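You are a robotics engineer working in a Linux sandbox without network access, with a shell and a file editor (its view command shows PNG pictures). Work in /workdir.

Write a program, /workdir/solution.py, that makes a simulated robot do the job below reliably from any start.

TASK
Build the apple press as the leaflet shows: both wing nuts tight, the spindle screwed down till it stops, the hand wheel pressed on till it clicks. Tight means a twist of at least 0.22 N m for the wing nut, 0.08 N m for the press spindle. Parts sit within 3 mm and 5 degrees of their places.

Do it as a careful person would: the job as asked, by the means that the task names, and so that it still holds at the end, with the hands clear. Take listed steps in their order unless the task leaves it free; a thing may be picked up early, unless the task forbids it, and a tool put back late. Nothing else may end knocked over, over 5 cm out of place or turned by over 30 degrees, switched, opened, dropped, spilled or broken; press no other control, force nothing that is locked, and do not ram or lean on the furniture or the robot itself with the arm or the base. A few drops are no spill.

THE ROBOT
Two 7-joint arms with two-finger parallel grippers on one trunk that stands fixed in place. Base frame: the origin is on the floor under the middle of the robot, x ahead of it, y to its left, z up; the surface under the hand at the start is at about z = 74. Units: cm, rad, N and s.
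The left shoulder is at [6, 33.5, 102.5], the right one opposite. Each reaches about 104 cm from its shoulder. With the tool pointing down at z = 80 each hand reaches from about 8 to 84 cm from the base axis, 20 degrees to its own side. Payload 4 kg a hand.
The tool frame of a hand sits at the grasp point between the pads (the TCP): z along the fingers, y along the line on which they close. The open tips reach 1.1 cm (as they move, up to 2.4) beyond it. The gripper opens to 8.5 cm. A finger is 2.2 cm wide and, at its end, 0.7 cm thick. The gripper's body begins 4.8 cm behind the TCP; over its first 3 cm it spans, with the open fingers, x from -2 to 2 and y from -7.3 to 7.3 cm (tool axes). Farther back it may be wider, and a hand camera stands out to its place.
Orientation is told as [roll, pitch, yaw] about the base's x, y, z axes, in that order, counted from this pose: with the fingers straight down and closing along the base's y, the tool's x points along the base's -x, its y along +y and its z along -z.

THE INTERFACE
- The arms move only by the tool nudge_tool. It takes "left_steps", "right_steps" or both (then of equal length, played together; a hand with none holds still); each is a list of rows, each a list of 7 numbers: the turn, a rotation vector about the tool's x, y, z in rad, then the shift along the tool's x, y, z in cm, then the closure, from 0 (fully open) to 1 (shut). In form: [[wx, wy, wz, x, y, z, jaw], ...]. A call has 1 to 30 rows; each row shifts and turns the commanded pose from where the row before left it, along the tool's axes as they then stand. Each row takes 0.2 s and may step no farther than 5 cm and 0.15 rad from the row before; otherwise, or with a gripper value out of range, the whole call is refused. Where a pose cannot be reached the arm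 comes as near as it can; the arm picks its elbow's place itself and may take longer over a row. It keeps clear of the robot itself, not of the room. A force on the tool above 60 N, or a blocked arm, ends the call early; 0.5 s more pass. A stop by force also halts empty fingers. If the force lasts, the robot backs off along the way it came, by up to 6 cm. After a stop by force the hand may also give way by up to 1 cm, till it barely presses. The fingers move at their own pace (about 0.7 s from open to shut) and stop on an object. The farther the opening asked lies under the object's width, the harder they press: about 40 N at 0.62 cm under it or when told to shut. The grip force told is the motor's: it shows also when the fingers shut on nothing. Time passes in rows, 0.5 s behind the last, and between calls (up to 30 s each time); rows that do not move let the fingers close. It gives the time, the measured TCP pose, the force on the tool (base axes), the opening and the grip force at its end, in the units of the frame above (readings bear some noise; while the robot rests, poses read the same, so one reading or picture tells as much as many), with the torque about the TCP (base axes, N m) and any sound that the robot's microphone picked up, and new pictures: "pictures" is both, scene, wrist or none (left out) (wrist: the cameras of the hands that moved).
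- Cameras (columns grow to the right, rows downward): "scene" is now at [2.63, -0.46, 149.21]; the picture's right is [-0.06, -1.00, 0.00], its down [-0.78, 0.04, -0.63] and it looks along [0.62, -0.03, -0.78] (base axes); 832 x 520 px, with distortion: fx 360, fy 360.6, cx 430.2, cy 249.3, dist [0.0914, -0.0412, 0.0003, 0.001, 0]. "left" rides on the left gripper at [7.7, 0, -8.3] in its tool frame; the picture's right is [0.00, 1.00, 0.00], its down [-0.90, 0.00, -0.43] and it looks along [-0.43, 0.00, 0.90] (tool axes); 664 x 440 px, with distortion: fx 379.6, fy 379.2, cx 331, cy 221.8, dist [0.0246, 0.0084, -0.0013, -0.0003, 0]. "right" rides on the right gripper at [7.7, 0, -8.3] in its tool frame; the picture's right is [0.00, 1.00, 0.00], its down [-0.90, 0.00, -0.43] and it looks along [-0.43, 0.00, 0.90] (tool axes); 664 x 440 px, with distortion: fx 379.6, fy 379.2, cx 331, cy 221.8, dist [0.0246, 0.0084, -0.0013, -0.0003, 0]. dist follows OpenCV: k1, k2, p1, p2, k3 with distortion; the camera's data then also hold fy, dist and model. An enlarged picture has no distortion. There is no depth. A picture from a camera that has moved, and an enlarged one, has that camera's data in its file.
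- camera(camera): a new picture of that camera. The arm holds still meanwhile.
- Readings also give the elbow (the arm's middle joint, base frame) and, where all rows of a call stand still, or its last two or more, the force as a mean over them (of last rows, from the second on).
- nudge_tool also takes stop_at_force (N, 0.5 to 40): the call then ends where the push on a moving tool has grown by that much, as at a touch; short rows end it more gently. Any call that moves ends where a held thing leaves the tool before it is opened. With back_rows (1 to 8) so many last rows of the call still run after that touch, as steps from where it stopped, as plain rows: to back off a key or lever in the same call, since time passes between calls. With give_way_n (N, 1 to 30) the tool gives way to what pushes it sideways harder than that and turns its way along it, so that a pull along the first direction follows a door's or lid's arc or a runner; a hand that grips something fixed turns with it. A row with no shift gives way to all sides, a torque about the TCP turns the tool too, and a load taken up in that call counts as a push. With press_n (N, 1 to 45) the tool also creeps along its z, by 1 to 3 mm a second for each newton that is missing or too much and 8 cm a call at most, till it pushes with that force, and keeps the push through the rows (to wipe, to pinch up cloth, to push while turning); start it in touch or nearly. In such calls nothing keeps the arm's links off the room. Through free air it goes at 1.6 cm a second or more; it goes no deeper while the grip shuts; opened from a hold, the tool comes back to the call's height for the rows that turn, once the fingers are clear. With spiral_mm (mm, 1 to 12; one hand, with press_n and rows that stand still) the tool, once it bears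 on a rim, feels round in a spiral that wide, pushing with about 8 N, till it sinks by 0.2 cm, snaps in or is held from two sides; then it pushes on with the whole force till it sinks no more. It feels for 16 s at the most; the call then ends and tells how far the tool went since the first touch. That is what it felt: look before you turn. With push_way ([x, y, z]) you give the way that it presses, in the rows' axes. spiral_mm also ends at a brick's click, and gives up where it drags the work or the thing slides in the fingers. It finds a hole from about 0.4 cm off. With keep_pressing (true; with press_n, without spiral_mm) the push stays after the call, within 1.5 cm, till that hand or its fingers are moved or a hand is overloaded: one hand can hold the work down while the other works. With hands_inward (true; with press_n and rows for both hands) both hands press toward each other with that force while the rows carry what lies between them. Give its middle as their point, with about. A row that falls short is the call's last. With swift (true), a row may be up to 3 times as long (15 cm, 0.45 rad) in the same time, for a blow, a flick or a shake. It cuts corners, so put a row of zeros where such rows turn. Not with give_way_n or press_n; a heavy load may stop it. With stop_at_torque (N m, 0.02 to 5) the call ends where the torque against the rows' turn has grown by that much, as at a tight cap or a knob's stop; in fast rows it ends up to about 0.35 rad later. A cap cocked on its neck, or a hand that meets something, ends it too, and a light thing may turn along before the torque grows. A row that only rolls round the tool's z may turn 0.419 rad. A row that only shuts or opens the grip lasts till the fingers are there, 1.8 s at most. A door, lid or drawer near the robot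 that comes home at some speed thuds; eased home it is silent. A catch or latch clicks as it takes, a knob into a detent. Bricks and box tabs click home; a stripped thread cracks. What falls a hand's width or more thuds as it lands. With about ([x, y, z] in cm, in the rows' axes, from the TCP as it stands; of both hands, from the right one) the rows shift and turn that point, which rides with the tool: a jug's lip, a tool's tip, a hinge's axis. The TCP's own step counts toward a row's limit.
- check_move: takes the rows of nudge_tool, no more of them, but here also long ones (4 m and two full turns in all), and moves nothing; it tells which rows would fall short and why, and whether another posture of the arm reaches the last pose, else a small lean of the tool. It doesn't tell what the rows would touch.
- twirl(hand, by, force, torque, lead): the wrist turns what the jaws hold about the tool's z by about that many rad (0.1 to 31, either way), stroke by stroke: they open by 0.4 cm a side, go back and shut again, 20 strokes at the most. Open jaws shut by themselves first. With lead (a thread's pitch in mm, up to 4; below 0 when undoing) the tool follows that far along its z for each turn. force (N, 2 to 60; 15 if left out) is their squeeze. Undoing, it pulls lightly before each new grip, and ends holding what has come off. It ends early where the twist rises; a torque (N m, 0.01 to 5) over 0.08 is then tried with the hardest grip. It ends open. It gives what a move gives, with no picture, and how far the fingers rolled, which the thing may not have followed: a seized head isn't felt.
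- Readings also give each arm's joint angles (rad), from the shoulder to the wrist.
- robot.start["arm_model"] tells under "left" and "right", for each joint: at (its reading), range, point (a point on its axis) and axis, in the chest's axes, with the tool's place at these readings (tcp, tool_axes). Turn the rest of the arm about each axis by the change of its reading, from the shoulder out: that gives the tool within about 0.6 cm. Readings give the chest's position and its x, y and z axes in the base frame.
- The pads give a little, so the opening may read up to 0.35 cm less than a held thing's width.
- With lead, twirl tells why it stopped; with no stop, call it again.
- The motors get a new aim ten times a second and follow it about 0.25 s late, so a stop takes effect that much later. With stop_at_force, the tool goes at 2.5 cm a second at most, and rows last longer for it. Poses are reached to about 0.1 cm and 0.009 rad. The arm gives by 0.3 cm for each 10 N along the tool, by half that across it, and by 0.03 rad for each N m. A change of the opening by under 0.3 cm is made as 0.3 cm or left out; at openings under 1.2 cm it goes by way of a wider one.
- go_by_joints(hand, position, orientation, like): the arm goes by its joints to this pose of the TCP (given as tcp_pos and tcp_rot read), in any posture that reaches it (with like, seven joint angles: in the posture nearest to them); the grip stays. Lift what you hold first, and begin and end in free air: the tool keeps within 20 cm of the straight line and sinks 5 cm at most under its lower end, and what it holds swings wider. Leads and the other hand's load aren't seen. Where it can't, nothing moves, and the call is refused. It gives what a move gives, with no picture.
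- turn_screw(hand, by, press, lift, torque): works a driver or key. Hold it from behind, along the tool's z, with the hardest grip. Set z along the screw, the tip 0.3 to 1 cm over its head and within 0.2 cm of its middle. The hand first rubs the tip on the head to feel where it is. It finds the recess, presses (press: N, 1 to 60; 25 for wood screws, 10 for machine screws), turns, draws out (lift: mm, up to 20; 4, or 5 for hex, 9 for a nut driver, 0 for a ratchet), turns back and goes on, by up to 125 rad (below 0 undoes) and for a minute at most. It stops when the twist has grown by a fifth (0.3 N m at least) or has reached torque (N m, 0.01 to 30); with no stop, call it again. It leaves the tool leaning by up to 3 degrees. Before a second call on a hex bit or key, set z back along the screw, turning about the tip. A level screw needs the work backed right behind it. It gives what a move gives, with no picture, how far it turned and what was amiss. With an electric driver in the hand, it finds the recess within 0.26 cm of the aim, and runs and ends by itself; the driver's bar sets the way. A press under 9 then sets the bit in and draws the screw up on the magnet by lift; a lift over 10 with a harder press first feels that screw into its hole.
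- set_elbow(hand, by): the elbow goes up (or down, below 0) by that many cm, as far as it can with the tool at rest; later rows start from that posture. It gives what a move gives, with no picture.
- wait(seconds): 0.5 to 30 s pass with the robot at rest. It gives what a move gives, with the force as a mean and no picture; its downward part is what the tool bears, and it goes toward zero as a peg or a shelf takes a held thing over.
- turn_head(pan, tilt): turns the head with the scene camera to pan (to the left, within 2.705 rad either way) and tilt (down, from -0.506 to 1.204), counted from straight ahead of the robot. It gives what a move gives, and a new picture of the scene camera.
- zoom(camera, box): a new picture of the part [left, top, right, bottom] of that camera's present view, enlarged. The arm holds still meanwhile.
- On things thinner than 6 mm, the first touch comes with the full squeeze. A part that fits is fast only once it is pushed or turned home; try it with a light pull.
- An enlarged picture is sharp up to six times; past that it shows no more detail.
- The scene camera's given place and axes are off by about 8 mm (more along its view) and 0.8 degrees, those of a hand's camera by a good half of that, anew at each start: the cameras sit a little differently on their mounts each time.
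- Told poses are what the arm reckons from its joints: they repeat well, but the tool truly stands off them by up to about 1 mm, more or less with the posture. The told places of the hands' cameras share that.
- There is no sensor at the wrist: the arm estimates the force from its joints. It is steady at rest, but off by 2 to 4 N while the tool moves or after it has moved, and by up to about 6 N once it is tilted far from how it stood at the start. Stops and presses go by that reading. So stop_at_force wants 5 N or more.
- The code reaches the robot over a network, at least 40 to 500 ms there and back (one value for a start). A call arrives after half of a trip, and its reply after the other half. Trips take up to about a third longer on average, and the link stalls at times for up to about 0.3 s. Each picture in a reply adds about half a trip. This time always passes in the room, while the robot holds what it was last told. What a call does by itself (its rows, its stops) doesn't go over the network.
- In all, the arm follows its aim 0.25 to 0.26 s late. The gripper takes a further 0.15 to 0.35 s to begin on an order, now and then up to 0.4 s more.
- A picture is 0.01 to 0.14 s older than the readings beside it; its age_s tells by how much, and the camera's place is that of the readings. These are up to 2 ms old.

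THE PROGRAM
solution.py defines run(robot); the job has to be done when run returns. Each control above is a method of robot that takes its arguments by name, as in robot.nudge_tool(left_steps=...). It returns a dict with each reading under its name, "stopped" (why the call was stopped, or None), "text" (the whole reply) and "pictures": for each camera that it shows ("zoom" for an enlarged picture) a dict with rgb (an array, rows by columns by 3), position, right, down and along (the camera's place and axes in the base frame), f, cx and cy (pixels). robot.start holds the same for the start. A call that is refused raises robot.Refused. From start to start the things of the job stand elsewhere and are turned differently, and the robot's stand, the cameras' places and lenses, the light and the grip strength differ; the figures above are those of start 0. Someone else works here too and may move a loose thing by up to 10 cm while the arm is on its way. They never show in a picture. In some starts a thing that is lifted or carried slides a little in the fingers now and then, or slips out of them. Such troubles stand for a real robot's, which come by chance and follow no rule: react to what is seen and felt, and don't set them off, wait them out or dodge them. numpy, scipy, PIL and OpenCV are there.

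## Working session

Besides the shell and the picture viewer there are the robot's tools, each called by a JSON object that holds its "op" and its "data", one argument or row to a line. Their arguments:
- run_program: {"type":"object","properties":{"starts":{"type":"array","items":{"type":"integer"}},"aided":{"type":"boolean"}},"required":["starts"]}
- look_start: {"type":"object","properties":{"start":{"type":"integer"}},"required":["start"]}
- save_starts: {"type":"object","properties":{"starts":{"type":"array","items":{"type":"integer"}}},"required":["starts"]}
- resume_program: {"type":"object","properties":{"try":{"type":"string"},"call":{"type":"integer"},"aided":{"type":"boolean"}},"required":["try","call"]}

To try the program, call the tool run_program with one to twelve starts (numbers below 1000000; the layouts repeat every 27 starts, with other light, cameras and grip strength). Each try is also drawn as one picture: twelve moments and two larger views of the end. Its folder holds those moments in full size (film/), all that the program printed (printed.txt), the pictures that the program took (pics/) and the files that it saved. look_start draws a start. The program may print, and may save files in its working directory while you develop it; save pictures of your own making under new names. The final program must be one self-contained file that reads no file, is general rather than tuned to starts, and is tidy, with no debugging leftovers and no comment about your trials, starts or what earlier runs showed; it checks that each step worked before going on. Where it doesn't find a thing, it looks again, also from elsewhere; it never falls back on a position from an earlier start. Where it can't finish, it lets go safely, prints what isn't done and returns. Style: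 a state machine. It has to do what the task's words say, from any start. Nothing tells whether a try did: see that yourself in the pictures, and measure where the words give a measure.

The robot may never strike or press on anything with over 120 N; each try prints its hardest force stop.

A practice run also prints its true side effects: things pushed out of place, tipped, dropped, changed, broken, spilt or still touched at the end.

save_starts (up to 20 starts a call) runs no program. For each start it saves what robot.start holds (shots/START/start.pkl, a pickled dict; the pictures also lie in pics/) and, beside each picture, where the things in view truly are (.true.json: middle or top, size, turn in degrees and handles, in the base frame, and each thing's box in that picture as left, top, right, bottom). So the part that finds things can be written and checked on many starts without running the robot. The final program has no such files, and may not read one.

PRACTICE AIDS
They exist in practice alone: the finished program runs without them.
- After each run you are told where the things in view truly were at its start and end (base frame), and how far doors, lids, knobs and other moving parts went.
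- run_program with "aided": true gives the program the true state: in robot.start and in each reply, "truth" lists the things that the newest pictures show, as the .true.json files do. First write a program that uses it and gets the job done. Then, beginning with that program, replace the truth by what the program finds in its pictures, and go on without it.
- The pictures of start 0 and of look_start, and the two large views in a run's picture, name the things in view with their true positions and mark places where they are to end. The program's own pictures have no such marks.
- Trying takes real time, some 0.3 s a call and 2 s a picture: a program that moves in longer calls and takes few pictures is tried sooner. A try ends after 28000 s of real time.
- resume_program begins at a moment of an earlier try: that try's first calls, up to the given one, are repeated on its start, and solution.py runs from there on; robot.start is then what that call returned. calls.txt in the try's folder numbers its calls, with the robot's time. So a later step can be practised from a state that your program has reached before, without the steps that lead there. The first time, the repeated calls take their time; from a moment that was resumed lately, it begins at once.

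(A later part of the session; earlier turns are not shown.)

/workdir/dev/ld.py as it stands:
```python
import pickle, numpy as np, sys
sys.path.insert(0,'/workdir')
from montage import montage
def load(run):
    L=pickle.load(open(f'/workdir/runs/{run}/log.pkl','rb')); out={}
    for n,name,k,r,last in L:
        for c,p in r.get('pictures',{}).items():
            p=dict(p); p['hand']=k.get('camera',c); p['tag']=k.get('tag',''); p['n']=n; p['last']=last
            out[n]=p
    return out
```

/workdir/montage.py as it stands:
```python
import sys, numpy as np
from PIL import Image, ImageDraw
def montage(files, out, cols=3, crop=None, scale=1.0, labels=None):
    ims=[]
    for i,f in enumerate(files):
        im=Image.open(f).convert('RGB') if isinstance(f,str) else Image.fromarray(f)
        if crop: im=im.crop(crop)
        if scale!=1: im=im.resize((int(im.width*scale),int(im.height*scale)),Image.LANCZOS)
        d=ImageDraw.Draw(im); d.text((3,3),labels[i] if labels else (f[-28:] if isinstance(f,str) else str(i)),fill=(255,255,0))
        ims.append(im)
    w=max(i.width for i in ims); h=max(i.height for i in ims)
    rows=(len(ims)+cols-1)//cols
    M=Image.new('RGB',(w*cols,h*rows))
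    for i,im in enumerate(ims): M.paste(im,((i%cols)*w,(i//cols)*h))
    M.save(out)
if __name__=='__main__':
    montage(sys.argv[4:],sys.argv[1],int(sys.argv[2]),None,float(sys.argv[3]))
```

```bash
cd /workdir && cat src/70_plans.py src/75_bench.py src/85_job.py
```

```text
# ------------------------------------------------------------------------------- planning

Goal = namedtuple('Goal', 'mate offsets rise sweep rest', defaults=[0.0, None])
Plan = namedtuple('Plan', 'cost thing hand grip goal offset')
LEAST_ROOM, GOOD_ROOM = 0.08, 0.5
STAND_OFF, BACK_OFF, LIFT = 9.0, 3.0, 2.5
DETOUR = 3.0


def backed(tools, length):
    return tools @ shift(-Z * length)


def lifted(poses, height):
    return shift(Z * height) @ poses


def pick_way(poses, tools):
    """The poses that a hand passes as it takes a part."""
    held = poses @ tools
    return [held, backed(held, 1.2), backed(held, BACK_OFF), lifted(held, LIFT)]


def place_way(poses, tools, goal):
    """The poses that a hand passes as it puts a part down, turns it if it has to, and leaves."""
    held = poses @ tools
    turned = [poses @ turn(-Z * goal.sweep * share) @ tools for share in (0.5, 1.0) if goal.sweep]
    return [held, lifted(held, goal.rise), lifted(held, goal.rise / 2), *turned, backed([held, *turned][-1], BACK_OFF)]


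class Holds:
    """What it costs to hold a part: a row for each hand and grip, a column for each pose.

    The costs begin as those of the arm's posture. Tight places are added where a plan needs to know.
    """

    def __init__(self, rows, poses, obstacles, goal=None):
        self.rows, self.obstacles = rows, obstacles
        tools = np.array([grip.tool for _, grip in rows])[:, None]
        self.ways = np.stack(place_way(poses, tools, goal) if goal else pick_way(poses, tools), 2)
        lean, slant = (np.arccos(np.clip(-(self.ways[:, :, 0] @ eye)[..., 2, 2], -1, 1)) for eye in (np.eye(4), CAMERA))
        self.costs = np.where(lean < 1.25, 0.4 * lean ** 2 + 1.5 * np.maximum(slant - 0.5, 0) ** 2, np.inf)
        for (hand, grip), costs, ways in zip(rows, self.costs, self.ways):
            upright = costs < np.inf
            if upright.any():
                costs[upright] += hand.strain(ways[upright]).reshape(upright.sum(), -1).max(1) + grip.cost / 2
        self.checked = np.zeros(self.costs.shape, bool)

    def holds(self, row, column):
        """Tells whether a cost is final. If it was not, it is so afterwards."""
        if self.checked[row, column]:
            return True
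        (hand, grip), room = self.rows[row], GOOD_ROOM
        for tool, gap in itertools.product(self.ways[row, column], (grip.width + grip.spare, grip.width)):
            room = hand.room(tool, gap, self.obstacles, room) if room >= LEAST_ROOM else room
        self.costs[row, column] += 2 * (1 - room / GOOD_ROOM) ** 2 if room >= LEAST_ROOM else np.inf
        self.checked[row, column] = True
        return False

    def best(self, row):
        """The least final cost of a row, and its column."""
        while self.costs[row].min() < np.inf and not self.holds(row, self.costs[row].argmin()):
            pass
        return self.costs[row].min(), self.costs[row].argmin()


def takes(hands, thing, obstacles, rough=False):
    rows = [(hand, grip) for hand in hands for grip in thing.rest.grips if rough or not grip.rough]
    return Holds(rows, thing.pose @ thing.kind.twins, obstacles)


def make_plan(cost, thing, take, row, goal, column):
    (hand, grip), twin = take.rows[row], thing.kind.twins[take.best(row)[1]]
    return Plan(cost, thing, hand, grip._replace(tool=twin @ grip.tool), goal, goal.offsets[column] @ inverse(twin))


def plan_direct(hands, thing, goal, obstacles, limit=np.inf):
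    """The best way to take a part straight to its goal, if there is one that costs less than limit."""
    take = takes(hands, thing, obstacles, rough=goal.rest is not None)
    put = Holds(take.rows, goal.mate.pose @ goal.offsets, obstacles, goal)
    while True:
        totals = take.costs.min(1) + put.costs.min(1)
        row = totals.argmin()
        if totals[row] >= limit:
            return None
        if take.holds(row, take.costs[row].argmin()) and put.holds(row, put.costs[row].argmin()):
            return make_plan(totals[row], thing, take, row, goal, put.costs[row].argmin())


def plan_detour(hands, thing, stage, goal, obstacles, limit=np.inf):
    """The best way to put a part down at one of the stage's places, from where it can go to its goal."""
    def usable(holds):
        return [row for row in range(len(holds.rows)) if holds.best(row)[0] < np.inf]

    take = takes(hands, thing, obstacles, rough=True)
    put = Holds([(hand, grip) for hand in hands for grip in stage.rest.grips if not grip.rough],
                goal.mate.pose @ goal.offsets, obstacles, goal)
    firsts, seconds = usable(take), usable(put)
    if not firsts or not seconds or not len(stage.offsets):
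        return None
    places, twins = stage.mate.pose @ stage.offsets, thing.kind.twins
    leave = Holds([take.rows[row] for row in firsts], places, obstacles, stage)
    fetch = Holds([put.rows[row] for row in seconds], (places[:, None] @ twins).reshape(-1, 4, 4), obstacles)
    while True:
        there = leave.costs + take.costs.min(1)[firsts, None]
        onward = (fetch.costs + put.costs.min(1)[seconds, None]).reshape(len(seconds), len(places), len(twins))
        totals = DETOUR + there.min(0) + onward.min((0, 2))
        place = totals.argmin()
        if totals[place] >= limit:
            return None
        first, (second, twin) = there[:, place].argmin(), divmod(onward[:, place].argmin(), len(twins))
        if leave.holds(first, place) and fetch.holds(second, place * len(twins) + twin):
            return make_plan(totals[place], thing, take, firsts[first], stage, place)


# ------------------------------------------------------------------------------ the bench

CRUISE = TABLE + 11.0
SURVEY_HEIGHT = TABLE + 42.0
SURVEY_SPOTS = ((52, 48), (78, 48), (78, 13), (52, 13))


def spreads(shifts, turns, axes=np.eye(4)):
    """Freedoms along and about the given axes; those with no spread are left out."""
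    directions = axes[:3, :3].T
    freedoms = np.r_[np.c_[directions, 0 * directions], np.c_[0 * directions, directions]] * np.c_[[*shifts, *turns]]
    return freedoms[np.r_[shifts, turns] > 0]


def pivoted(freedoms, pose, point):
    """The freedoms of a pose, with the turns made about a point in place of its origin."""
    return np.c_[freedoms[:, :3] + np.cross(freedoms[:, 3:], pose[:3, 3] - point), freedoms[:, 3:]]


def grown(points, margin):
    return np.vstack([points + margin * way for way in (X, -X, Y, -Y)])


class Bench:
    """What stands on the table, and the ways of the hands among it."""

    def __init__(self, robot):
        self.hands = [Hand(robot, side) for side in ('left', 'right')]
        self.things, self.hull, self.pose = [], None, np.eye(4)

    def named(self, name):
        return [thing for thing in self.things if thing.name == name]

    def solids(self, but=None):
        return [solid for thing in self.things if thing is not but for solid in thing.solids()]

    def obstacles(self, but=None):
        return Obstacles(self.solids(but))

    # moving

    def clearance(self, hand, poses, ends, obstacles):
        """The least share that the poses have of the room they should have, which shrinks near the ends."""
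        least, gap = 1.0, max(hand.gap, hand.opening)
        if hand.strain(poses).max() == np.inf:
            return -1.0
        for pose in poses:
            wanted = min(1.5, 0.1 + 0.2 * min(distance(pose, end) for end in ends))
            room = hand.room(pose, gap, obstacles, wanted)
            if hand.load:
                room = obstacles.room(apply(pose @ hand.in_hand, hand.load.shape.skin), 0.0, room)
            least = min(least, room / wanted)
            if least < 0:
                break
        return least

    def exits(self, hand, pose, sidesteps, ends, obstacles):
        """Ways from a pose up to where the hand can travel: their clearances, lengths and corners."""
        found = []
        for first, extra in itertools.product([pose, backed(pose, 7), *[shift(step) @ pose for step in sidesteps]], (0, 5, 10, 16)):
            low = first[2, 3] - 3.0
            if hand.load:
                low = min(low, apply(first @ hand.in_hand, hand.load.shape.skin)[:, 2].min())
            rise = max(0.0, CRUISE - low) + extra
            corners = [pose] + [first] * (first is not pose) + [hand.raised(first, rise)] * bool(rise)
            poses = [step for a, b in zip(corners, corners[1:]) for step in line(a, b, 1.0)]
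            clear = self.clearance(hand, poses, ends, obstacles) if poses else 1.0
            if clear > 0:
                found.append((clear, len(poses), corners))
        return found

    def route(self, hand, target):
        """Stretches of poses that lead clear of everything to the target, or None."""
        obstacles, ends = self.obstacles(hand.load), (hand.aim, target)
        if distance(*ends) < 12 and self.clearance(hand, line(*ends, 1.0), ends, obstacles) >= 0.7:
            return [line(*ends, 2.0)]
        best, stretches = 0.0, None
        for sidesteps in ([], [length * heading(angle) + 0.3 * Z for length in (2, 5) for angle in fan(8)]):
            pairs = itertools.product(*[self.exits(hand, end, sidesteps, ends, obstacles) for end in ends])
            for (clear_up, _, up), (clear_down, _, down) in sorted(pairs, key=lambda pair: pair[0][1] + pair[1][1]):
                if min(clear_up, clear_down) <= best + 0.1 * bool(stretches):
                    continue
                across = hand.arc(up[-1], down[-1])
                halves = [blend(a, b, 0.5) for a, b in zip([up[-1], *across], across)]
                clear = min(clear_up, clear_down, self.clearance(hand, across + halves, ends, obstacles))
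                if clear > best:
                    best, stretches = clear, [*[line(a, b, 2.0) for a, b in zip(up, up[1:])], across,
                                              *[line(a, b, 2.0) for a, b in zip(down[::-1], down[-2::-1])]]
            if best > 0.5:
                break
        return stretches

    def vantage(self, hand, tool):
        """A pose with room round it, from which the hand's camera sees what lies in the grasp at tool."""
        obstacles = self.obstacles()
        poses = [lifted(backed(tool, back), up) for back, up in ((STAND_OFF, 0), (6, 3), (3, 5), (14, 0), (6, 0), (3, 2), (3, 0))]
        poses = [pose for pose in poses if hand.strain(pose)[0] < np.inf]
        return max(poses, key=lambda pose: hand.room(pose, hand.opening, obstacles, 0.8), default=backed(tool, BACK_OFF))

    def go(self, hand, target):
        stretches = self.route(hand, target)
        if stretches is None:
            raise Trouble(f'the {hand.side} hand has no free way')
        for poses in stretches:
            if not hand.follow(poses):
                raise Trouble(f'the {hand.side} hand was stopped on its way')

    def park(self, hand):
        if distance(hand.aim, hand.parking()) > 3:
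            self.go(hand, hand.parking())

    # looking

    def survey(self):
        """Pictures of the whole table, from above."""
        views = []
        for hand in self.hands:
            hand.open_to(FULL_GAP)
            own = []
            for x, y in SURVEY_SPOTS:
                self.go(hand, hand.looking((x, hand.sign * y, SURVEY_HEIGHT), (x, hand.sign * y, TABLE)))
                own.append(hand.view())
            self.park(hand)
            hand.ground = np.median([view.ground for view in own], 0) if hand.ground is None else hand.ground
            views += own
        return views

    def find(self, chart, kind, but=None):
        """The thing of a kind that the chart shows best, away from the things that are known."""
        obstacles = Obstacles(self.solids(but), floor=0.0)
        found = [(score, pose, rest) for rest in kind.rests for score, pose in chart.search(kind.shape, rest.pose, rest.yaws, 5)]
        for score, pose, rest in sorted(found, key=lambda entry: -entry[0]):
            if score < kind.score:
                break
            match = fit([(view, kind.shape) for view in chart.views], pose, spreads((0.3, 0.3, 0), (0, 0, 0.1)), (0.4, 0.25, 0.15))
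            thing = Thing(kind, match.pose, rest)
            twins = [other for other in self.named(kind.name) if other is not but and distance(other.pose, thing.pose) < 1.2]
            if not twins and obstacles.room(thing.skin(), -0.15) > 0:
                return thing
        return None

    def match(self, views, thing, freedoms):
        near = [solid for other in self.things if other is not thing and distance(other.pose, thing.pose) < 30
                for solid in other.solids()]
        return locate([(view, thing.shape) for view in views], thing.pose, freedoms, near)

    def free_places(self, thing, rest):
        """Poses within the known part of the table where a part would lie well clear of the others."""
        obstacles = Obstacles(self.solids(thing), floor=0.0)
        spots = [(x, y) for x in np.arange(44.0, 80, 4) for y in np.arange(-48.0, 49, 4)
                 if cv2.pointPolygonTest(self.hull, (x, y), True) > 2]
        poses = [flat(*spot, 0, yaw) @ rest.pose for spot in spots for yaw in fan(12)]
        return np.reshape([pose for pose in poses if obstacles.room(apply(pose, thing.shape.skin), 0.0) >= 2], (-1, 4, 4))


# -------------------------------------------------------------------------------- the job

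Step = namedtuple('Step', 'part mate offset spins rise sweep', defaults=[0.0])


def slot(number):
    return turn(Z * number * pi / 5) @ shift((SLOT_RADIUS, 0, SLOT_FLOOR))


STEPS = (Step('cup', 'base', shift(SEAT), 24, 1.2),
         Step('pan', 'base', flat(0, 0, DECK, pi), 1, 2.2),
         *[Step('stave', 'pan', slot(number), 2, 2.3) for number in (5, 3, 7, 4, 6, 2, 8, 1, 9, 0)],
         Step('hoop', 'pan', shift(Z * 8.0), 24, 2.1),
         Step('plate', 'pan', shift(Z * GRATE), 24, 8.5),
         Step('beam', 'base', shift(Z * SHOULDER), 2, 4.1),
         *[Step('nut', 'base', shift((*at, STUD_TOP - 0.2)), 24, 0.8, 1.6) for at in POSTS],
         Step('spindle', 'base', shift(Z * 18.15), 24, 2.8, 1.6),
         Step('wheel', 'spindle', shift(Z * COLLAR), 24, 1.8))
TOUCH = 8.0


class Job:
    """The state machine: each state is a method that returns the next state."""

    def __init__(self, robot):
        self.bench = Bench(robot)
        self.done, self.plan = {}, None
        self.state = self.prepare

    def run(self):
        while self.state:
            self.state = self.state()

    def prepare(self):
        for hand in self.bench.hands:
            if hand.pose[2, 3] < TABLE + 36:
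                hand.slide(lifted(hand.aim, TABLE + 36 - hand.pose[2, 3]), 3.0)
        for hand in self.bench.hands:
            if not hand.swing(hand.parking(), hand.postures(hand.parking())[0][0]):
                raise Trouble('no parking')
            if not hand.calibrate():
                raise Trouble('no calibration')
        return self.survey

    def survey(self):
        bench = self.bench
        chart = Chart(bench.survey(), (40, -72), (104, 72), 0.25)
        for name, kind in KINDS.items():
            count = {'nut': 2, 'stave': 0}.get(name, 1)
            for _ in range(count):
                thing = bench.find(chart, kind)
                bench.things += [thing] if thing else []
        bench.hull = cv2.convexHull(np.float32([thing.pose[:2, 3] for thing in bench.things]))
        rack = bench.named('rack')[0]
        bench.things += [Thing(KINDS['stave'], rack.pose @ flat(x, y, STAVE_FOOT)) for x, y in POCKETS]
        return self.choose

    def goal(self, step):
        return Goal(self.bench.named(step.mate)[0], step.offset @ spins(step.spins), step.rise, step.sweep)

    def choose(self):
        bench = self.bench
        self.number = next((k for k in range(len(STEPS)) if k not in self.done), None)
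        if self.number is None:
            return None
        step = STEPS[self.number]
        goal, self.plan = self.goal(step), None
        loose = [thing for thing in bench.named(step.part) if not thing.built]
        for thing in loose:
            self.plan = plan_direct(bench.hands, thing, goal, bench.obstacles(thing),
                                    self.plan.cost if self.plan else np.inf) or self.plan
        if not self.plan or self.plan.cost > DETOUR + 2:
            for thing in sorted(loose, key=lambda thing: takes(bench.hands, thing, bench.obstacles(thing)).costs.min())[:3]:
                for stage in self.stages(thing):
                    self.plan = plan_detour(bench.hands, thing, stage, goal, bench.obstacles(thing),
                                            self.plan.cost if self.plan else np.inf) or self.plan
        if not self.plan:
            raise Trouble('no plan')
        return self.approach

    def stages(self, thing):
        """Places where a part can be put down, to be taken again in another way."""
        if thing.name == 'stave':
            free = [step.offset @ spins(2) for k, step in enumerate(STEPS)
                    if step.part == 'stave' and k > self.number and k not in self.done]
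            return [Goal(self.bench.named('pan')[0], np.reshape(free, (-1, 4, 4)), 2.3, rest=thing.kind.rests[0])]
        return [Goal(self.bench, self.bench.free_places(thing, rest), 1.5, rest=rest) for rest in thing.kind.rests[:2]]

    def approach(self):
        bench, (_, thing, hand, grip, _, _) = self.bench, self.plan
        for other in bench.hands:
            if other is not hand:
                bench.park(other)
        hand.opening = grip.width + grip.spare
        bench.go(hand, bench.vantage(hand, thing.pose @ grip.tool))
        view = hand.view(grown(thing.skin(), 1.0))
        if thing.name == 'stave':
            match = bench.match([view], thing, spreads((0.15, 0.15, 0.03), (0.008, 0.008, 0.02)))
        else:
            match = bench.match([view], thing, spreads((0.3, 0.3, 0.03), (0, 0, 0.06 * (len(thing.kind.twins) < 3))))
        if match.support < thing.kind.support:
            raise Trouble('not there')
        thing.pose = match.pose
        return self.grasp

    def grasp(self):
        _, thing, hand, grip, _, _ = self.plan
        tool = thing.pose @ grip.tool
        self.bench.go(hand, backed(tool, BACK_OFF))
        if not hand.follow(line(hand.aim, tool, 0.3), stop_at_force=TOUCH):
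            raise Trouble('stopped')
        hand.open_to(grip.width - 1.0)
        if abs(hand.gap - grip.width + 0.1) > 0.4:
            raise Trouble('missed')
        hand.load, hand.in_hand = thing, inverse(grip.tool)
        hand.follow(line(hand.aim, lifted(hand.aim, LIFT), 0.4))
        return self.carry

    def seat(self):
        """Where the hand has to be for its load to be at the goal."""
        return self.plan.goal.mate.pose @ self.plan.offset @ inverse(self.plan.hand.in_hand)

    def carry(self):
        self.bench.go(self.plan.hand, lifted(self.seat(), self.plan.goal.rise))
        return self.align

    def align(self):
        bench, (_, thing, hand, grip, goal, _) = self.bench, self.plan
        view = hand.view(grown(thing.skin(), 1.5))
        closing = hand.pose[:3, 1]
        axes = frame(np.c_[np.cross(closing, Z), closing, Z])
        freedoms = spreads((0.08, 0.02, 0.25), (0.004, 0.015, 0.04 if thing.name in ('pan', 'hoop') else 0.004), axes)
        match = bench.match([view], thing, pivoted(freedoms, thing.pose, apply(hand.pose, Z * 1.5)))
        if goal.mate is not bench:
            bench.match([view], goal.mate, spreads((0.1, 0.1, 0), (0, 0, 0)))
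        if match.support > 0.5 and thing.name != 'stave':
            hand.in_hand = inverse(hand.pose) @ match.pose
        hand.slide(lifted(self.seat(), goal.rise), 0.3)
        return self.insert

    def insert(self):
        hand, seat = self.plan.hand, self.seat()
        offsets = [0 * Z] + [radius * heading(angle) for radius, count in ((0.13, 5), (0.27, 9)) for angle in fan(count)]
        for offset in offsets:
            if offset.any():
                above = lifted(seat, hand.pose[2, 3] - seat[2, 3] + 0.3)
                hand.follow([lifted(hand.aim, 0.3), shift(offset) @ above])
            hand.follow(line(hand.aim, shift(offset - Z * 0.7) @ seat, 0.15), stop_at_force=TOUCH)
            note('    stop at', hand.pose[2, 3] - seat[2, 3])
            if hand.pose[2, 3] - seat[2, 3] < {'stave': 1.15, 'cup': 0.3}.get(self.plan.thing.name, 0.9):
                return self.release
        raise Trouble('blocked')

    def release(self):
        _, thing, hand, grip, _, _ = self.plan
        hand.open_to(grip.width + grip.spare)
        hand.load = None
        hand.follow(line(hand.aim, backed(hand.aim, BACK_OFF), 0.6))
        return self.inspect

    def inspect(self):
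        bench, (_, thing, hand, grip, goal, offset) = self.bench, self.plan
        bench.go(hand, bench.vantage(hand, backed(hand.aim, -BACK_OFF)))
        match = bench.match([hand.view(grown(thing.skin(), 1.5))], thing, spreads((0.1, 0.1, 0.1), (0.02, 0.02, 0.02)))
        thing.pose = goal.mate.pose @ offset
        if goal.rest:
            thing.rest = goal.rest
        else:
            thing.built, self.done[self.number] = True, thing
        return self.choose


def run(robot):
    Job(robot).run()
```

```bash
cd /workdir && cat build.py dev/hook.py dev/xlib.py dev/offline.py dev/rv.py dev/brief.py
```

```text
"""python3 build.py [dev files...] [X.snap] [--lib|--final] -> solution.py (dev hook unless --final); tmp/sol.py for import"""
import sys,glob,base64,zlib
args=[a for a in sys.argv[1:] if not a.startswith('--')]
src=''.join(open(f).read() for f in sorted(glob.glob('/workdir/src/*.py')))
open('/workdir/tmp/sol.py','w').write(src)
def piece(f): return '_SNAP=globals().get("_SNAP",[])+[%r]\n'%base64.b64encode(zlib.compress(open(f,'rb').read())) if f.endswith('.snap') else open(f).read()
if '--lib' not in sys.argv:
    out=src if '--final' in sys.argv else src+''.join('\n\n'+piece(f) for f in args)+'\n\n'+open('/workdir/dev/hook.py').read()
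    open('/workdir/solution.py','w').write(out)
# ---- dev hook (not part of the final program)
import pickle as _pk, traceback as _tb, time as _tm, os as _os, base64 as _b64, zlib as _zl, types as _ty
_LOG=open('log.txt','w'); _REC=[]; _STATE={'clock':0,'n':0,'truth':None,'stop':None}; _os.makedirs('dbg',exist_ok=True)
_G=globals()
def note(*a):
    with np.printoptions(precision=3,suppress=True,linewidth=200):
        print('[%d %.0f]'%(_STATE['n'],_STATE['clock']),*[('%.3f'%x if isinstance(x,float) else x) for x in a],file=_LOG,flush=True)
class _Proxy:
    def __init__(s,r): s._r=r; s.start=r.start; s.Refused=r.Refused
    def __getattr__(s,name):
        f=getattr(s._r,name)
        def call(**k):
            _STATE['n']+=1
            try: r=f(**k)
            except s.Refused as e:
                _REC.append((name,k,('refused',str(e)))); note('REFUSED',name,e); raise
            _STATE['clock']=r.get('clock',_STATE['clock']); _STATE['truth']=r.get('truth',_STATE['truth'])
            q=dict(r); q['pictures']={c:{**p,'rgb':None} for c,p in r.get('pictures',{}).items()}
            _REC.append((name,k,q))
            extra=[l for l in r['text'].split('\n') if l and not l.startswith(('clock','left_','right_','chest','head pan','every row','truth','picture')) and 'joints allow' not in l]
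            if r['stopped'] or (extra and name not in('zoom','camera')):
                h='left' if 'left_steps' in k or k.get('hand')=='left' else 'right'
                note('  <%s>'%name,'|'.join(extra).replace('the force on the tool changed by as much as was asked','FORCE').replace("; the commanded pose now lies on the row's line, as far along as the tool got",'')[:300],'F',np.array(r.get(h+'_contact_force',0)),'T',np.array(r.get(h+'_torque',0)))
            return r
        return call
def _named():
    d={}
    for k,kind in KINDS.items():
        d[id(kind)]=('kind',k); d[id(kind.shape)]=('shape',k)
        for i,r in enumerate(kind.rests): d[id(r)]=('rest',k,i)
    for i,s in enumerate(STEPS): d[id(s)]=('step',i)
    return d
def _freeze(o,memo,named):
    if id(o) in named: return ('@named',named[id(o)])
    if isinstance(o,_Proxy): return ('@robot',)
    if isinstance(o,_ty.MethodType): return ('@method',_freeze(o.__self__,memo,named),o.__name__)
    if isinstance(o,tuple) and hasattr(o,'_fields'): return ('@nt',type(o).__name__,{k:_freeze(v,memo,named) for k,v in o._asdict().items()})
    if type(o) in (list,tuple,set): return ('@'+type(o).__name__,[_freeze(v,memo,named) for v in o])
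    if isinstance(o,dict): return ('@dict',type(o).__name__,[(_freeze(k,memo,named),_freeze(v,memo,named)) for k,v in o.items()])
    if _G.get(type(o).__name__) is type(o) and hasattr(o,'__dict__'):
        if type(o).__name__ in('View','Chart'): return None
        if id(o) not in memo: memo[id(o)]=None; memo[id(o)]=(type(o).__name__,{k:_freeze(v,memo,named) for k,v in o.__dict__.items()})
        return ('@obj',id(o))
    return o
def _thaw(f,memo,live,robot):
    if not isinstance(f,tuple): return f
    t=lambda x:_thaw(x,memo,live,robot); k=f[0]
    if k=='@named':
        n=f[1]; return STEPS[n[1]] if n[0]=='step' else KINDS[n[1]] if n[0]=='kind' else KINDS[n[1]].shape if n[0]=='shape' else KINDS[n[1]].rests[n[2]]
    if k=='@robot': return robot
    if k=='@method': return getattr(t(f[1]),f[2])
    if k=='@nt':
        c=_G[f[1]]; return c(**{a:t(b) for a,b in f[2].items() if a in c._fields})
    if k in('@list','@tuple','@set'): return {'@list':list,'@tuple':tuple,'@set':set}[k](t(v) for v in f[1])
    if k=='@dict': return (dict if f[1]=='dict' else _G[f[1]])({t(a):t(b) for a,b in f[2]})
    if f[1] not in live:
        c,d=memo[f[1]]; live[f[1]]=o=object.__new__(_G[c]); o.__dict__.update({a:t(b) for a,b in d.items()})
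    return live[f[1]]
_vinit=View.__init__
def _view_init(s,picture,*a,**k): _vinit(s,picture,*a,**k); s.rgb=picture['rgb']; s.n=_STATE['n']
View.__init__=_view_init
def _delta(a,b): return 'd',(b[:3,3]-a[:3,3]),'deg',np.degrees(turn_between(a,b)).round(1)
_match=Bench.match
def _dev_match(s,views,thing,*a,**k):
    m=_match(s,views,thing,*a,**k); note('   match',thing.name,'sup %.2f n %d'%(m.support,m.count),*_delta(thing.pose,m.pose))
    for v in views:
        if not hasattr(v,'dbg'): v.dbg=v.rgb.copy()
        for u in v.project(v.outline(thing.shape,m.pose,s.solids(thing))[0]): cv2.circle(v.dbg,(int(u[0]*16),int(u[1]*16)),12,(0,255,255) if not thing.built and thing.name!='base' else (0,255,0),-1,cv2.LINE_AA,4)
        cv2.imwrite('dbg/%04d.jpg'%v.n,v.dbg[...,::-1])
    return m
Bench.match=_dev_match
_find=Bench.find
def _dev_find(s,chart,kind,*a,**k):
    t=_find(s,chart,kind,*a,**k); note('   find',kind.name,t and (t.pose[:3,3],round(np.degrees(yaw_of(t.pose))),kind.rests.index(t.rest) if 0 else '')); return t
Bench.find=_dev_find
def _lean(T): return round(np.degrees(acos(min(1,-T[2,2]))))
def _wrap_state(name):
    f=getattr(Job,name)
    def g(s):
        memo={}; top=_freeze(s,memo,_named()); _pk.dump((top,memo,_STATE['n'],name),open('dbg/%04d_%s.snap'%(_STATE['n'],name),'wb'))
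        p=getattr(s,'plan',None); t=_tm.process_time()
        if name=='approach': note('== PLAN',getattr(s,'number',None),p.thing.name,p.thing.pose[:3,3],p.hand.side,'w %.1f cost %.1f'%(p.grip.width,p.cost),'lean',_lean(p.thing.pose@p.grip.tool),_lean(p.goal.mate.pose@p.offset@p.grip.tool),'STAGE' if p.goal.rest else '')
        if _STATE['stop'] and _STATE['stop'](s,name): note('dev stop'); return None
        nominal=p and p.thing.pose
        try: r=f(s)
        except Trouble as e: note('!! TROUBLE in',name,':',e); raise
        extra=()
        if p and name=='grasp': extra=('gap',p.hand.gap,'sq',p.hand.squeeze,'F',p.hand.force)
        if p and name in('insert','fasten'): extra=_delta(p.goal.mate.pose@p.offset,p.thing.pose)
        if p and name=='inspect' and _STATE['truth']:
            c=apply(p.thing.pose,(p.thing.shape.skin.min(0)+p.thing.shape.skin.max(0))/2); q=min(_STATE['truth'],key=lambda q:np.linalg.norm(q['centre']-c)); note('   truth',q['name'],q['centre']-c,q['yaw'],'tilt',q['tilt'],q['foot_top_z'])
        if p and name=='align' and _STATE['truth']:
            k=apply(nominal,(p.thing.shape.skin.min(0)+p.thing.shape.skin.max(0))/2); q=min(_STATE['truth'],key=lambda q:np.linalg.norm(q['centre']-k)); note('   truth in hand',q['name'],q['centre']-k,'tilt',q['tilt'])
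        if extra or _tm.process_time()-t>8: note('  ',name,*extra,'cpu %.0f'%(_tm.process_time()-t))
        return r
    g.__name__=name; setattr(Job,name,g)
for _n in ('prepare','survey','choose','approach','grasp','carry','align','insert','fasten','release','inspect','search','recover','check','finish'):
    if hasattr(Job,_n): _wrap_state(_n)
if '_STOP' in _G: _STATE['stop']=_STOP
_run=run
def run(robot):
    try:
        P=_Proxy(robot)
        if '_SNAP' in _G:
            cands=[]
            for z in _SNAP:
                top,memo,n,name=_pk.loads(_zl.decompress(_b64.b64decode(z))); job=_thaw(top,memo,{},P); job.state=getattr(job,name)
                cands.append((sum(np.linalg.norm(h.pose[:3,3]-robot.start[h.side+'_tcp_pos']) for h in job.bench.hands if h.side+'_tcp_pos' in robot.start),n,job))
            e,_STATE['n'],job=min(cands,key=lambda c:c[0]); note('resume, off',e)
            _G.get('_resume',lambda j:j.run())(job)
        else: _run(P)
    except Exception as e: note(_tb.format_exc() if not isinstance(e,Trouble) else 'END'); print('DEV CRASH',repr(e)[:200])
    finally:
        note('cpu',_tm.process_time()); st=dict(robot.start); st['pictures']={}
        _pk.dump((st,_REC),open('rec.pkl','wb'))
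def scene_zoom(job,point,half=7.0):
    r=job.bench.hands[0].robot; p=r.camera(camera='scene')['pictures']['scene']; v=View(p,np.eye(4)); u=v.project(np.array([point],float))[0]; s=v.scale(np.array(point))*half
    s=max(s,69.5); job.win=[int(u[0]-s),int(u[1]-s*.625),int(u[0]+s),int(u[1]+s*.625)]
def snap(job,name,hand=None,pts=None):
    r=job.bench.hands[0].robot
    im=hand.photograph(pts)['rgb'] if hand else r.zoom(camera='scene',box=job.win)['pictures']['zoom']['rgb']
    cv2.imwrite('dbg/x%04d_%s.jpg'%(_STATE['n'],name),im[...,::-1])
def until(job,name):
    while job.state.__name__!=name: job.state=job.state()
def tell(job,tag):
    h=job.plan.hand; T=h.pose@h.in_hand; B=job.plan.goal.mate.pose@job.plan.offset
    note(tag,'d',T[:3,3]-B[:3,3],'yaw',round(np.degrees(wrap(yaw_of(T)-yaw_of(B)))),'F',h.force,'T',h.torque,'gap',h.gap,'sq',h.squeeze)
def keep(job,name='insert'):
    memo={}; top=_freeze(job,memo,_named()); _pk.dump((top,memo,_STATE['n'],name),open('dbg/%04d_keep.snap'%_STATE['n'],'wb'))
def best_stroke(b,th,mk,yaws,leans=(0,5,10,15,20,25,30)):
    best=(9e9,)
    for h in b.hands:
        for lean in leans:
            for y in yaws:
                for g in mk(lean):
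                    T=[th.pose@turn(Z*(y-s))@g.tool for s in (0,pi/4,pi/2)]
                    sl=np.arccos(-(T[0]@CAMERA)[2,2])
                    c=h.strain(np.array(T)).max()+0.4*radians(lean)**2+1.5*max(sl-.5,0)**2
                    if c<best[0]: best=(c,h,y,lean,g)
    return best
def sweep(pose,c,ang,dz=0,step=0.1):
    n=ceil(abs(ang)/step); return [shift(Z*dz*k/n)@turn(Z*ang*k/n,c)@pose for k in range(1,n+1)]
def fork_pose(h,point,gap,most=69.0):
    out=unit((point-h.shoulder)*[1,1,0]); bearing=atan2(out[1],out[0])
    for lean in np.radians(np.arange(0,20,1.0)):
        T=shift(point)@turn(np.cross(out,Z)*lean)@turn(Z*(bearing+pi))@DOWN@shift(-Z*tip(gap))
        if np.linalg.norm(h.wrist(T)-h.shoulder)<most: break
    note('fork lean',np.degrees(lean),h.postures(T)); return T
def rolled(T,a): return T@turn(Z*a)
def rolls(T,a,b,step): 
    n=ceil(abs(b-a)/step); return [rolled(T,a+(b-a)*k/n) for k in range(1,n+1)]
def roll_for(T,th):
    return wrap(yaw_of(T)-yaw_of(th.pose),pi)
"""plans the whole job on the stored layouts, with routes; python3 dev/offline.py [starts]"""
import sys; sys.path.insert(0,'/workdir/dev')
from sv import *
F=pickle.load(open('/workdir/tmp/found.pkl','rb'))
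class Rb: start=pickle.load(open('/workdir/shots/0/start.pkl','rb'))
def lean(T): return round(np.degrees(acos(min(1,-T[2,2]))))
def setup(s):
    j=Job(Rb); b=j.bench
    for k,L in F[s].items():
        for T in L: b.things.append(Thing(KINDS[k],T))
    b.hull=cv2.convexHull(np.float32([t.pose[:2,3] for t in b.things]))
    b.things+=[Thing(KINDS['stave'],b.named('rack')[0].pose@flat(x,y,STAVE_FOOT)) for x,y in POCKETS]
    for h in b.hands: h.aim=h.pose=h.parking()
    return j
def play(j,out):
    b=j.bench
    for _ in range(45):
        try:
            if not j.choose(): break
        except Trouble as e:
            out.append('%s:---'%STEPS[j.number].part); st=STEPS[j.number]; th=[t for t in b.named(st.part) if not t.built][0]
            th.pose=b.named(st.mate)[0].pose@st.offset; th.built=True; j.done[j.number]=th; continue
        p=j.plan; th=p.thing; h=p.hand; T=p.goal.mate.pose@p.offset; flag=''
        for o in b.hands:
            if o is not h: o.aim=o.parking()
        h.opening=p.grip.width+p.grip.spare; V=b.vantage(h,th.pose@p.grip.tool)
        if b.route(h,V) is None: flag+='!A'
        h.aim=V; h.gap=h.opening
        if b.route(h,backed(th.pose@p.grip.tool,3)) is None: flag+='!G'
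        h.aim=lifted(th.pose@p.grip.tool,LIFT); h.load,h.in_hand=th,inverse(p.grip.tool); h.gap=h.opening=p.grip.width
        if b.route(h,lifted(T@p.grip.tool,p.goal.rise)) is None: flag+='!C'
        out.append('%s%s:%s%d/%d%s=%.1f%s'%(th.name[:2],'*' if p.goal.rest else '',h.side[0].upper(),lean(th.pose@p.grip.tool),lean(T@p.grip.tool),'e' if p.grip.width==2.6 else 'r' if p.grip.rough else '',p.cost,flag))
        h.load=None; th.pose=T; h.gap=h.opening=p.grip.width+p.grip.spare; h.aim=backed(T@p.grip.tool,3); V=b.vantage(h,T@p.grip.tool)
        if b.route(h,V) is None: out[-1]+='!I'
        h.aim=V
        if p.goal.rest: th.rest=p.goal.rest
        else:
            th.built=True; j.done[j.number]=th
            if th.name=='spindle': th.pose=lifted(T,-2)
            if th.name=='nut': th.pose=lifted(T,-1.2)
if __name__=='__main__':
  for s in [int(a) for a in sys.argv[1:]] or STARTS:
    t=time.time(); j=setup(s); out=[]; play(j,out)
    print(s,j.bench.named('base')[0].pose[:2,3].round(),' '.join(out),'%.0fs'%(time.time()-t),flush=True)
"""Views of a run: R=Run('011_start10'); R.view(n); R.job(n)"""
from sv import *
import sol,os,types
from PIL import Image
_h=open('/workdir/dev/hook.py').read(); _G=sol.__dict__; _ty=types
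exec(_h[_h.index('def _thaw'):_h.index('_vinit=')])
class Run:
    def __init__(s,name):
        s.d=glob.glob(f'/workdir/runs/{name}*')[0]; s.start,s.rec=pickle.load(open(s.d+'/rec.pkl','rb'))
        s.snaps=sorted(glob.glob(s.d+'/dbg/*.snap'),key=lambda f:(int(os.path.basename(f)[:4]),os.path.getmtime(f))); s.n0=int(open(s.d+'/log.txt').readline()[1:].split()[0]) if 'resume' in open(s.d+'/log.txt').readline() else 0
        fs=sorted(glob.glob(s.d+'/pics/*.png'),key=lambda f:int(os.path.basename(f).split('_')[0])); ns=[s.n0+1+i for i,c in enumerate(s.rec) if c[0] in('zoom','camera')]
        s.pics=dict(zip(ns[::-1],fs[::-1]))
    def job(s,n,name=''):
        f=(s.snaps[:1]+[f for f in s.snaps if int(os.path.basename(f)[:4])<=n and name in os.path.basename(f)])[-1]; top,memo,_,_=pickle.load(open(f,'rb')); return _thaw(top,memo,{},None)
    def call(s,n): return s.rec[n-1-s.n0]
    def hand(s,n,side=None):
        name,k,r=s.call(n); side=side or k.get('camera') or k.get('hand') or ('left' if 'left_steps' in k else 'right')
        while side+'_tcp_rot' not in r: n-=1; r=s.call(n)[2] if n>s.n0 else s.start
        j=s.job(max(n,36)); h=j.bench.hands[side=='right']; h.load=None; h.read(r); return h
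    def view(s,n):
        name,k,r=s.call(n); p=dict(list(r['pictures'].values())[0]); h=s.hand(n)
        p['rgb']=np.array(Image.open(s.pics[n]).convert('RGB'))
        v=View(p,h.correction,h.solids(),h.ground); v.rgb=p['rgb']; v.hand=h; return v
def show(ims,cols=2,scale=1.0): print('shown'); montage(ims,'/workdir/tmp/a.png',cols,None,scale)
def states(R,name,kind=None):
    for f in R.snaps:
        if '_'+name in f:
            n=int(os.path.basename(f)[:4]); j=R.job(n,name)
            if j.plan and (kind is None or j.plan.thing.name in kind): yield n,j
def centre(th,T): return apply(T,(th.shape.skin.min(0)+th.shape.skin.max(0))/2)
def truth(R,n,c):
    t=R.call(n)[2].get('truth'); return t and min(t,key=lambda q:np.linalg.norm(q['centre']-c))
import sys,glob,re
# one line per move
for d in sorted(glob.glob('/workdir/runs/%s*'%sys.argv[1])):
    print('#',d.split('/')[-1]); line=''
    for l in open(d+'/log.txt'):
        l=re.sub(' +',' ',l.strip()).replace('[ ','[').replace(' ]',']'); l=re.sub(r'(\d\.\d\d)\d',r'\1',l); n=l.split(']')[0][1:].split(' ')[0]; t=l.split('] ',1)[-1]
        if t.startswith('== PLAN'): print(line); w=t.split(); line='%s %s%s %s'%(n,w[3][:3],'*' if 'STAGE' in t else '',[x for x in w if x in('left','right')][0][0].upper())+'/'.join(t.split('lean ')[1].split()[:2])
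        elif t.startswith('match'): w=t.split(); line+=' %s%s'%(w[1][0],w[3][1:])
        elif t.startswith('truth in hand'): line+=' H'+t[t.index('['):].replace(' tilt ','t')
        elif t.startswith('truth'): line+=' T'+t[t.index('['):t.index(']')+1]+'t'+t.split('tilt ')[1].split()[0]
        elif t.startswith('stop at'): line+=' s'+t.split()[-1]
        elif t.startswith(('find','grasp','insert','survey','cpu','choose','END')) or 'FORCE' in t and 'heard' not in t: pass
        else: line+=' |'+n+' '+t[:170]
    print(line)
```

```bash
cd /workdir && ls tmp runs pics | head -150; cat dev/sv.py | head -70; cat tmp/sub.py
```

```text
pics:

runs:
001_start0
003_start0
004_start0
005_start1
005_start2
005_start3
005_start7
007_start0
008_start0
008_start7
009_start0
010_start1
010_start10
010_start12
010_start15
010_start16
010_start20
010_start23
010_start25
010_start3
010_start4
010_start5
010_start7
011_start10
012_start10
012_start15
013_start10
014_start1
014_start12
014_start16
014_start23
014_start4
014_start5
015_start5
016_start5
017_start5
018_start5
019_start5

tmp:
a.png
b.png
ba.pkl
c.png
ed.py
fing.pkl
fing.py
found.pkl
m.png
m1.png
m2.png
m3.png
nuts.txt
o1.txt
o2.txt
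sol.py
stop.py
sub.py
t.py
t2.py
t3.py
t4.py
x1.py
x2.py
x3.py
x4.py
x5.py
x6.py
import sys,pickle,time,json,glob; sys.path[:0]=['/workdir/tmp','/workdir/dev','/workdir']
from sol import *
from montage import montage
np.set_printoptions(precision=3,suppress=True,linewidth=170)
STARTS=(0,1,3,4,5,7,10,12,15,16,20,23,25)
def survey(s):
    S=pickle.load(open(glob.glob(f'/workdir/runs/0[01][09]_start{s}/survey.pkl')[0],'rb')); f,l=hand_solids(8.5); V=[]
    for h,p,T in S['views']:
        v=View(p,S['corr'][h],[x.moved(T) for x in f+l]); v.rgb=p['rgb']; V.append(v)
    return V
def overlay(v,items,rgb=None,r=0.7):
    im=(v.rgb if rgb is None else rgb).copy()
    for shape,pose,others in items:
        for u in v.project(v.outline(shape,pose,others)[0]): cv2.circle(im,(int(u[0]*16),int(u[1]*16)),int(r*16),(0,255,255),-1,cv2.LINE_AA,4)
    return im
def mosaic(V,z=75,cell=0.2,low=(38,-75),high=(105,75)):
    g=np.stack(np.meshgrid(np.arange(high[1],low[1],-cell),np.arange(high[0],low[0],-cell))[::-1],-1); P=np.dstack([g,np.full(g.shape[:2],z)])
    out=np.zeros(P.shape,np.uint8); best=np.zeros(P.shape[:2])
    for v in V:
        w=v.shows(P.reshape(-1,3)).reshape(best.shape)*unit(v.eye-P)[...,2]; m=w>best; out[m]=sample(v.rgb,v.project(P))[m]; best=np.maximum(best,w)
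    return out
from ld import load
_P=None
def close(n):
    global _P
    _P=_P or load('004_start0'); p=_P[n]; h=p['hand']
    c={'right':[-0.0018,-0.0045,-0.0044,-0.512,-0.12,0.05],'left':[-0.0155,-0.0015,-0.0013,-0.25,-0.12,0.0]}[h]
    T=frame(Rotation.from_euler('xyz',p['last'][h+'_tcp_rot']).as_matrix(),p['last'][h+'_tcp_pos'])@DOWN; f,l=hand_solids(8.5)
    v=View(p,shift(c[3:])@turn(c[:3]),[x.moved(T) for x in f+l]); v.rgb=p['rgb']; return v
from scipy.optimize import least_squares
def measure(cases,build,par,free,spans=(0.25,0.15,0.1,0.06,0.05),dof=LEVEL,quiet=False):
    """cases: list of [views, pose]; build(par)->Shape (same point count!)"""
    par=dict(par); nf=len(free); K=len(dof); x=np.r_[[par[k] for k in free],np.zeros(K*len(cases))]
    def un(x): q=dict(par); q.update(zip(free,x[:nf])); return q
    def pose(x,i): return displace(cases[i][1],x[nf+K*i:nf+K*i+K]@dof)
    for sp in spans:
        sh=build(un(x)); obs=[]
        for i,(V,_) in enumerate(cases):
            T=pose(x,i)
            for v in V:
                e=moved(sh.outline(apply(inverse(T),v.eye)),T); m=v.shows(e[:,:3],sh.placed(T))
                if m.sum()<5: continue
                u=v.project(e[m,:3]); t=unit(v.project(e[m,:3]+.01*e[m,3:])-u); n=np.c_[-t[:,1],t[:,0]]
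                o,c=v.nearest_edges(u,n,max(1.5,sp*v.scale(T[:3,3]))); obs.append((i,v,m,u+n*o[:,None],n,c))
        def res(x):
            s=build(un(x)); R=[]
            for i,v,m,e,n,c in obs:
                T=pose(x,i); R.append(((v.project(apply(T,s.outline(apply(inverse(T),v.eye))[m,:3]))-e)*n).sum(1)*c)
            return np.concatenate(R+[(x-x0)*0.5])
        x0=x.copy(); x=least_squares(res,x,loss='cauchy',f_scale=0.6,max_nfev=8).x
    par=un(x); r=res(x)
    if not quiet: print({k:round(float(par[k]),3) for k in free},'med %.2f'%np.median(np.abs(r[r!=0])))
    return par,[pose(x,i) for i in range(len(cases))]
def Ring(r,z,at=(0,0),n=60,gap=0.):
    a=gap+(2*pi-2*gap)*(np.arange(n)+.5)/n; return np.c_[at[0]+r*np.cos(a),at[1]+r*np.sin(a),np.full(n,z),-np.sin(a),np.cos(a),0*a]
def Seg(a,b,n=10):
    a,b=np.array(a,float),np.array(b,float); return np.c_[a+(b-a)*((np.arange(n)[:,None]+.5)/n),np.tile(unit(b-a),(n,1))]
def Rect(xs,ys,z,n=20):
    c=[(xs[i],ys[j],z) for i,j in ((0,0),(1,0),(1,1),(0,1),(0,0))]; return np.vstack([Seg(a,b,n) for a,b in zip(c,c[1:])])
class Sh(Shape):
    def __init__(s,solids,edges,barrels=()): s.solids=list(solids); s.edges=np.vstack(edges); s.barrels=list(barrels); s.marks=[]
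    def outline(s,eye):
        L=[s.edges]
        for b in s.barrels:
            t=eye[:2]-b.at; sp=acos(min(1,b.radius/hypot(*t)))
            for side in (-1,1):
                f=(*b.at,0)+b.radius*heading(atan2(t[1],t[0])+side*sp); L.append(Seg(f+Z*b.zs[0],f+Z*b.zs[1],12))
        return np.vstack(L)
def sub(p,*pairs):
    p='/workdir/'+(p if '/' in p else 'src/'+p); s=open(p).read()
    for a,b in pairs:
        assert a in s,(p,a); s=s.replace(a,b)
    open(p,'w').write(s)
def cut(p,start,end,new):
    """replace from start (inclusive) up to end (exclusive; None = EOF)"""
    p='/workdir/'+(p if '/' in p else 'src/'+p); s=open(p).read(); a=s.index(start); b=s.index(end,a+1) if end else len(s)
    open(p,'w').write(s[:a]+new+s[b:])
```

View /workdir/start0/pics/000_scene.png

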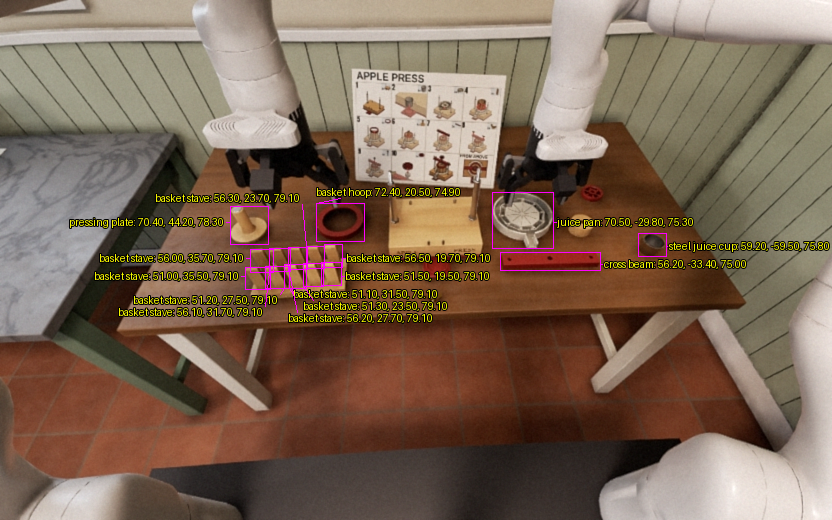

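```bash
cd /workdir && grep -h -i "heard\|left the tool\|short" runs/01*/log.txt | sed 's/^\[[0-9 ]*\] *//' | cut -c1-210 | sort | uniq -c | sort -rn | head -12; echo; for s in 1 5 16 23; do grep -h "PLAN\|grasp gap" runs/014_start$s/log.txt | awk '/PLAN/{n=$6} /grasp/{printf "%s:%s/%s ", n,$5,$7} END{print ""}'; done; cat tmp/x6.py; python3 - <<'E'
import pickle
s,rec=pickle.load(open('/workdir/runs/011_start10/rec.pkl','rb'))
for n,k,r in rec:
    if isinstance(r,dict) and r['stopped'] and 'left the' in r['stopped']: print({a:b for a,b in r.items() if a not in('truth','text','pictures')}); print(r['text'][:400]); break
E
```

```text
      1 <nudge_tool> stopped in row 3 (right hand): the held thing left the tool; the commanded pose is now the measured one F [ 0.1  2.2 -0.8] T [-0.26 -0.14  0.05]
      1 <nudge_tool> stopped in row 1 (right hand): the held thing left the tool; the commanded pose is now the measured one F [ 1.5 -2.1 -0.3] T [-0.11 -0.07  0.01]
      1 <nudge_tool> heard: thud|stopped in row 7 (right hand): the held thing left the tool; the commanded pose is now the measured one F [-0.3 -0.5  1.3] T [ 0.07 -0.03 -0.14]

cup:4.760/36.300 pan:0.440/41.300 stave:0.880/43.600 stave:0.880/44.000 stave:0.880/43.900 stave:0.880/43.600 stave:0.880/43.500 stave:0.880/43.800 stave:0.880/43.600 stave:0.880/43.800 stave:0.880/43.900 stave:0.880/43.700 stave:0.880/43.500 hoop:1.640/35.800 plate:2.760/39.100 beam:3.400/44.300 
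cup:4.770/37.200 pan:0.320/37.800 pan:0.320/37.100 stave:0.880/41.800 stave:2.590/38.400 stave:0.880/42.400 stave:0.880/41.900 stave:0.880/42.200 stave:0.880/42.100 stave:0.880/41.500 stave:0.880/41.900 stave:0.880/42.100 stave:0.880/41.900 hoop:1.680/36.100 plate:2.750/36.700 beam:3.390/42.000 
cup:4.640/37.300 pan:0.290/33.200 stave:0.870/37.800 stave:0.870/37.500 stave:0.870/37.600 stave:0.870/37.800 stave:0.870/38.100 stave:0.870/37.300 stave:0.870/37.700 stave:0.870/37.300 stave:0.870/37.500 stave:0.870/37.500 hoop:1.650/31.100 plate:2.810/34.200 beam:3.390/37.500 
cup:4.650/38.600 pan:0.280/34.300 stave:0.870/38.700 stave:0.870/38.800 stave:0.870/38.600 stave:0.870/38.900 stave:0.870/38.700 stave:0.870/38.700 stave:0.870/39.200 stave:0.870/38.600 stave:0.870/39.200 stave:0.870/38.700 hoop:1.670/33.100 plate:2.760/34.100 beam:3.410/38.900 
def _resume(job):
    b=job.bench; h=job.plan.hand; th=job.plan.thing; B=b.named('base')[0].pose
    h.read(h.robot.start) if 'right_tcp_pos' in h.robot.start else h.read(h.robot.wait(seconds=0.5)); h.aim=h.pose; h.opening=5.2
    def refit(V,sp,a=0.05):
        m=b.match(V,th,spreads((sp,sp,sp),(0.0,0.0,a))); th.pose=m.pose; note('   nut at',apply(inverse(B),th.pose[:3,3]),np.degrees(yaw_of(th.pose)))
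    h.slide(lifted(h.aim,2.5)); th.pose=flat(67.15,-0.3,94.45,radians(105)); V=[h.view(grown(th.skin(),1.0))]
    h.follow(rolls(h.aim,0,-pi,0.3)); V+=[h.view(grown(th.skin(),1.0))]; refit(V,0.1)
    F=fork_pose(h,apply(th.pose,Z*0.9),1.9); r=roll_for(F,th); note('r',r); h.slide(rolled(F,r),0.5); h.open_to(1.9)
    keep(job)
    h.follow(rolls(F,r,r+0.45,0.05)); r+=0.45
    for i in range(26):
        h.follow([h.aim]*2)
        note('roll %.2f'%(0.45+0.06*i),'meas %.3f'%turn_between(h.aim,h.pose)[2],'T',h.torque,'F',h.force,'gap',h.gap,h.squeeze)
        if i%4==1: snap(job,'t%d'%i,h,grown(th.skin(),1.0))
        h.follow(rolls(F,r,r+0.06,0.03)); r+=0.06
    h.follow([h.aim]*3); note('T',h.torque); h.open_to(5.2); note('open T',h.torque); snap(job,'end',h,grown(th.skin(),1.0))
```

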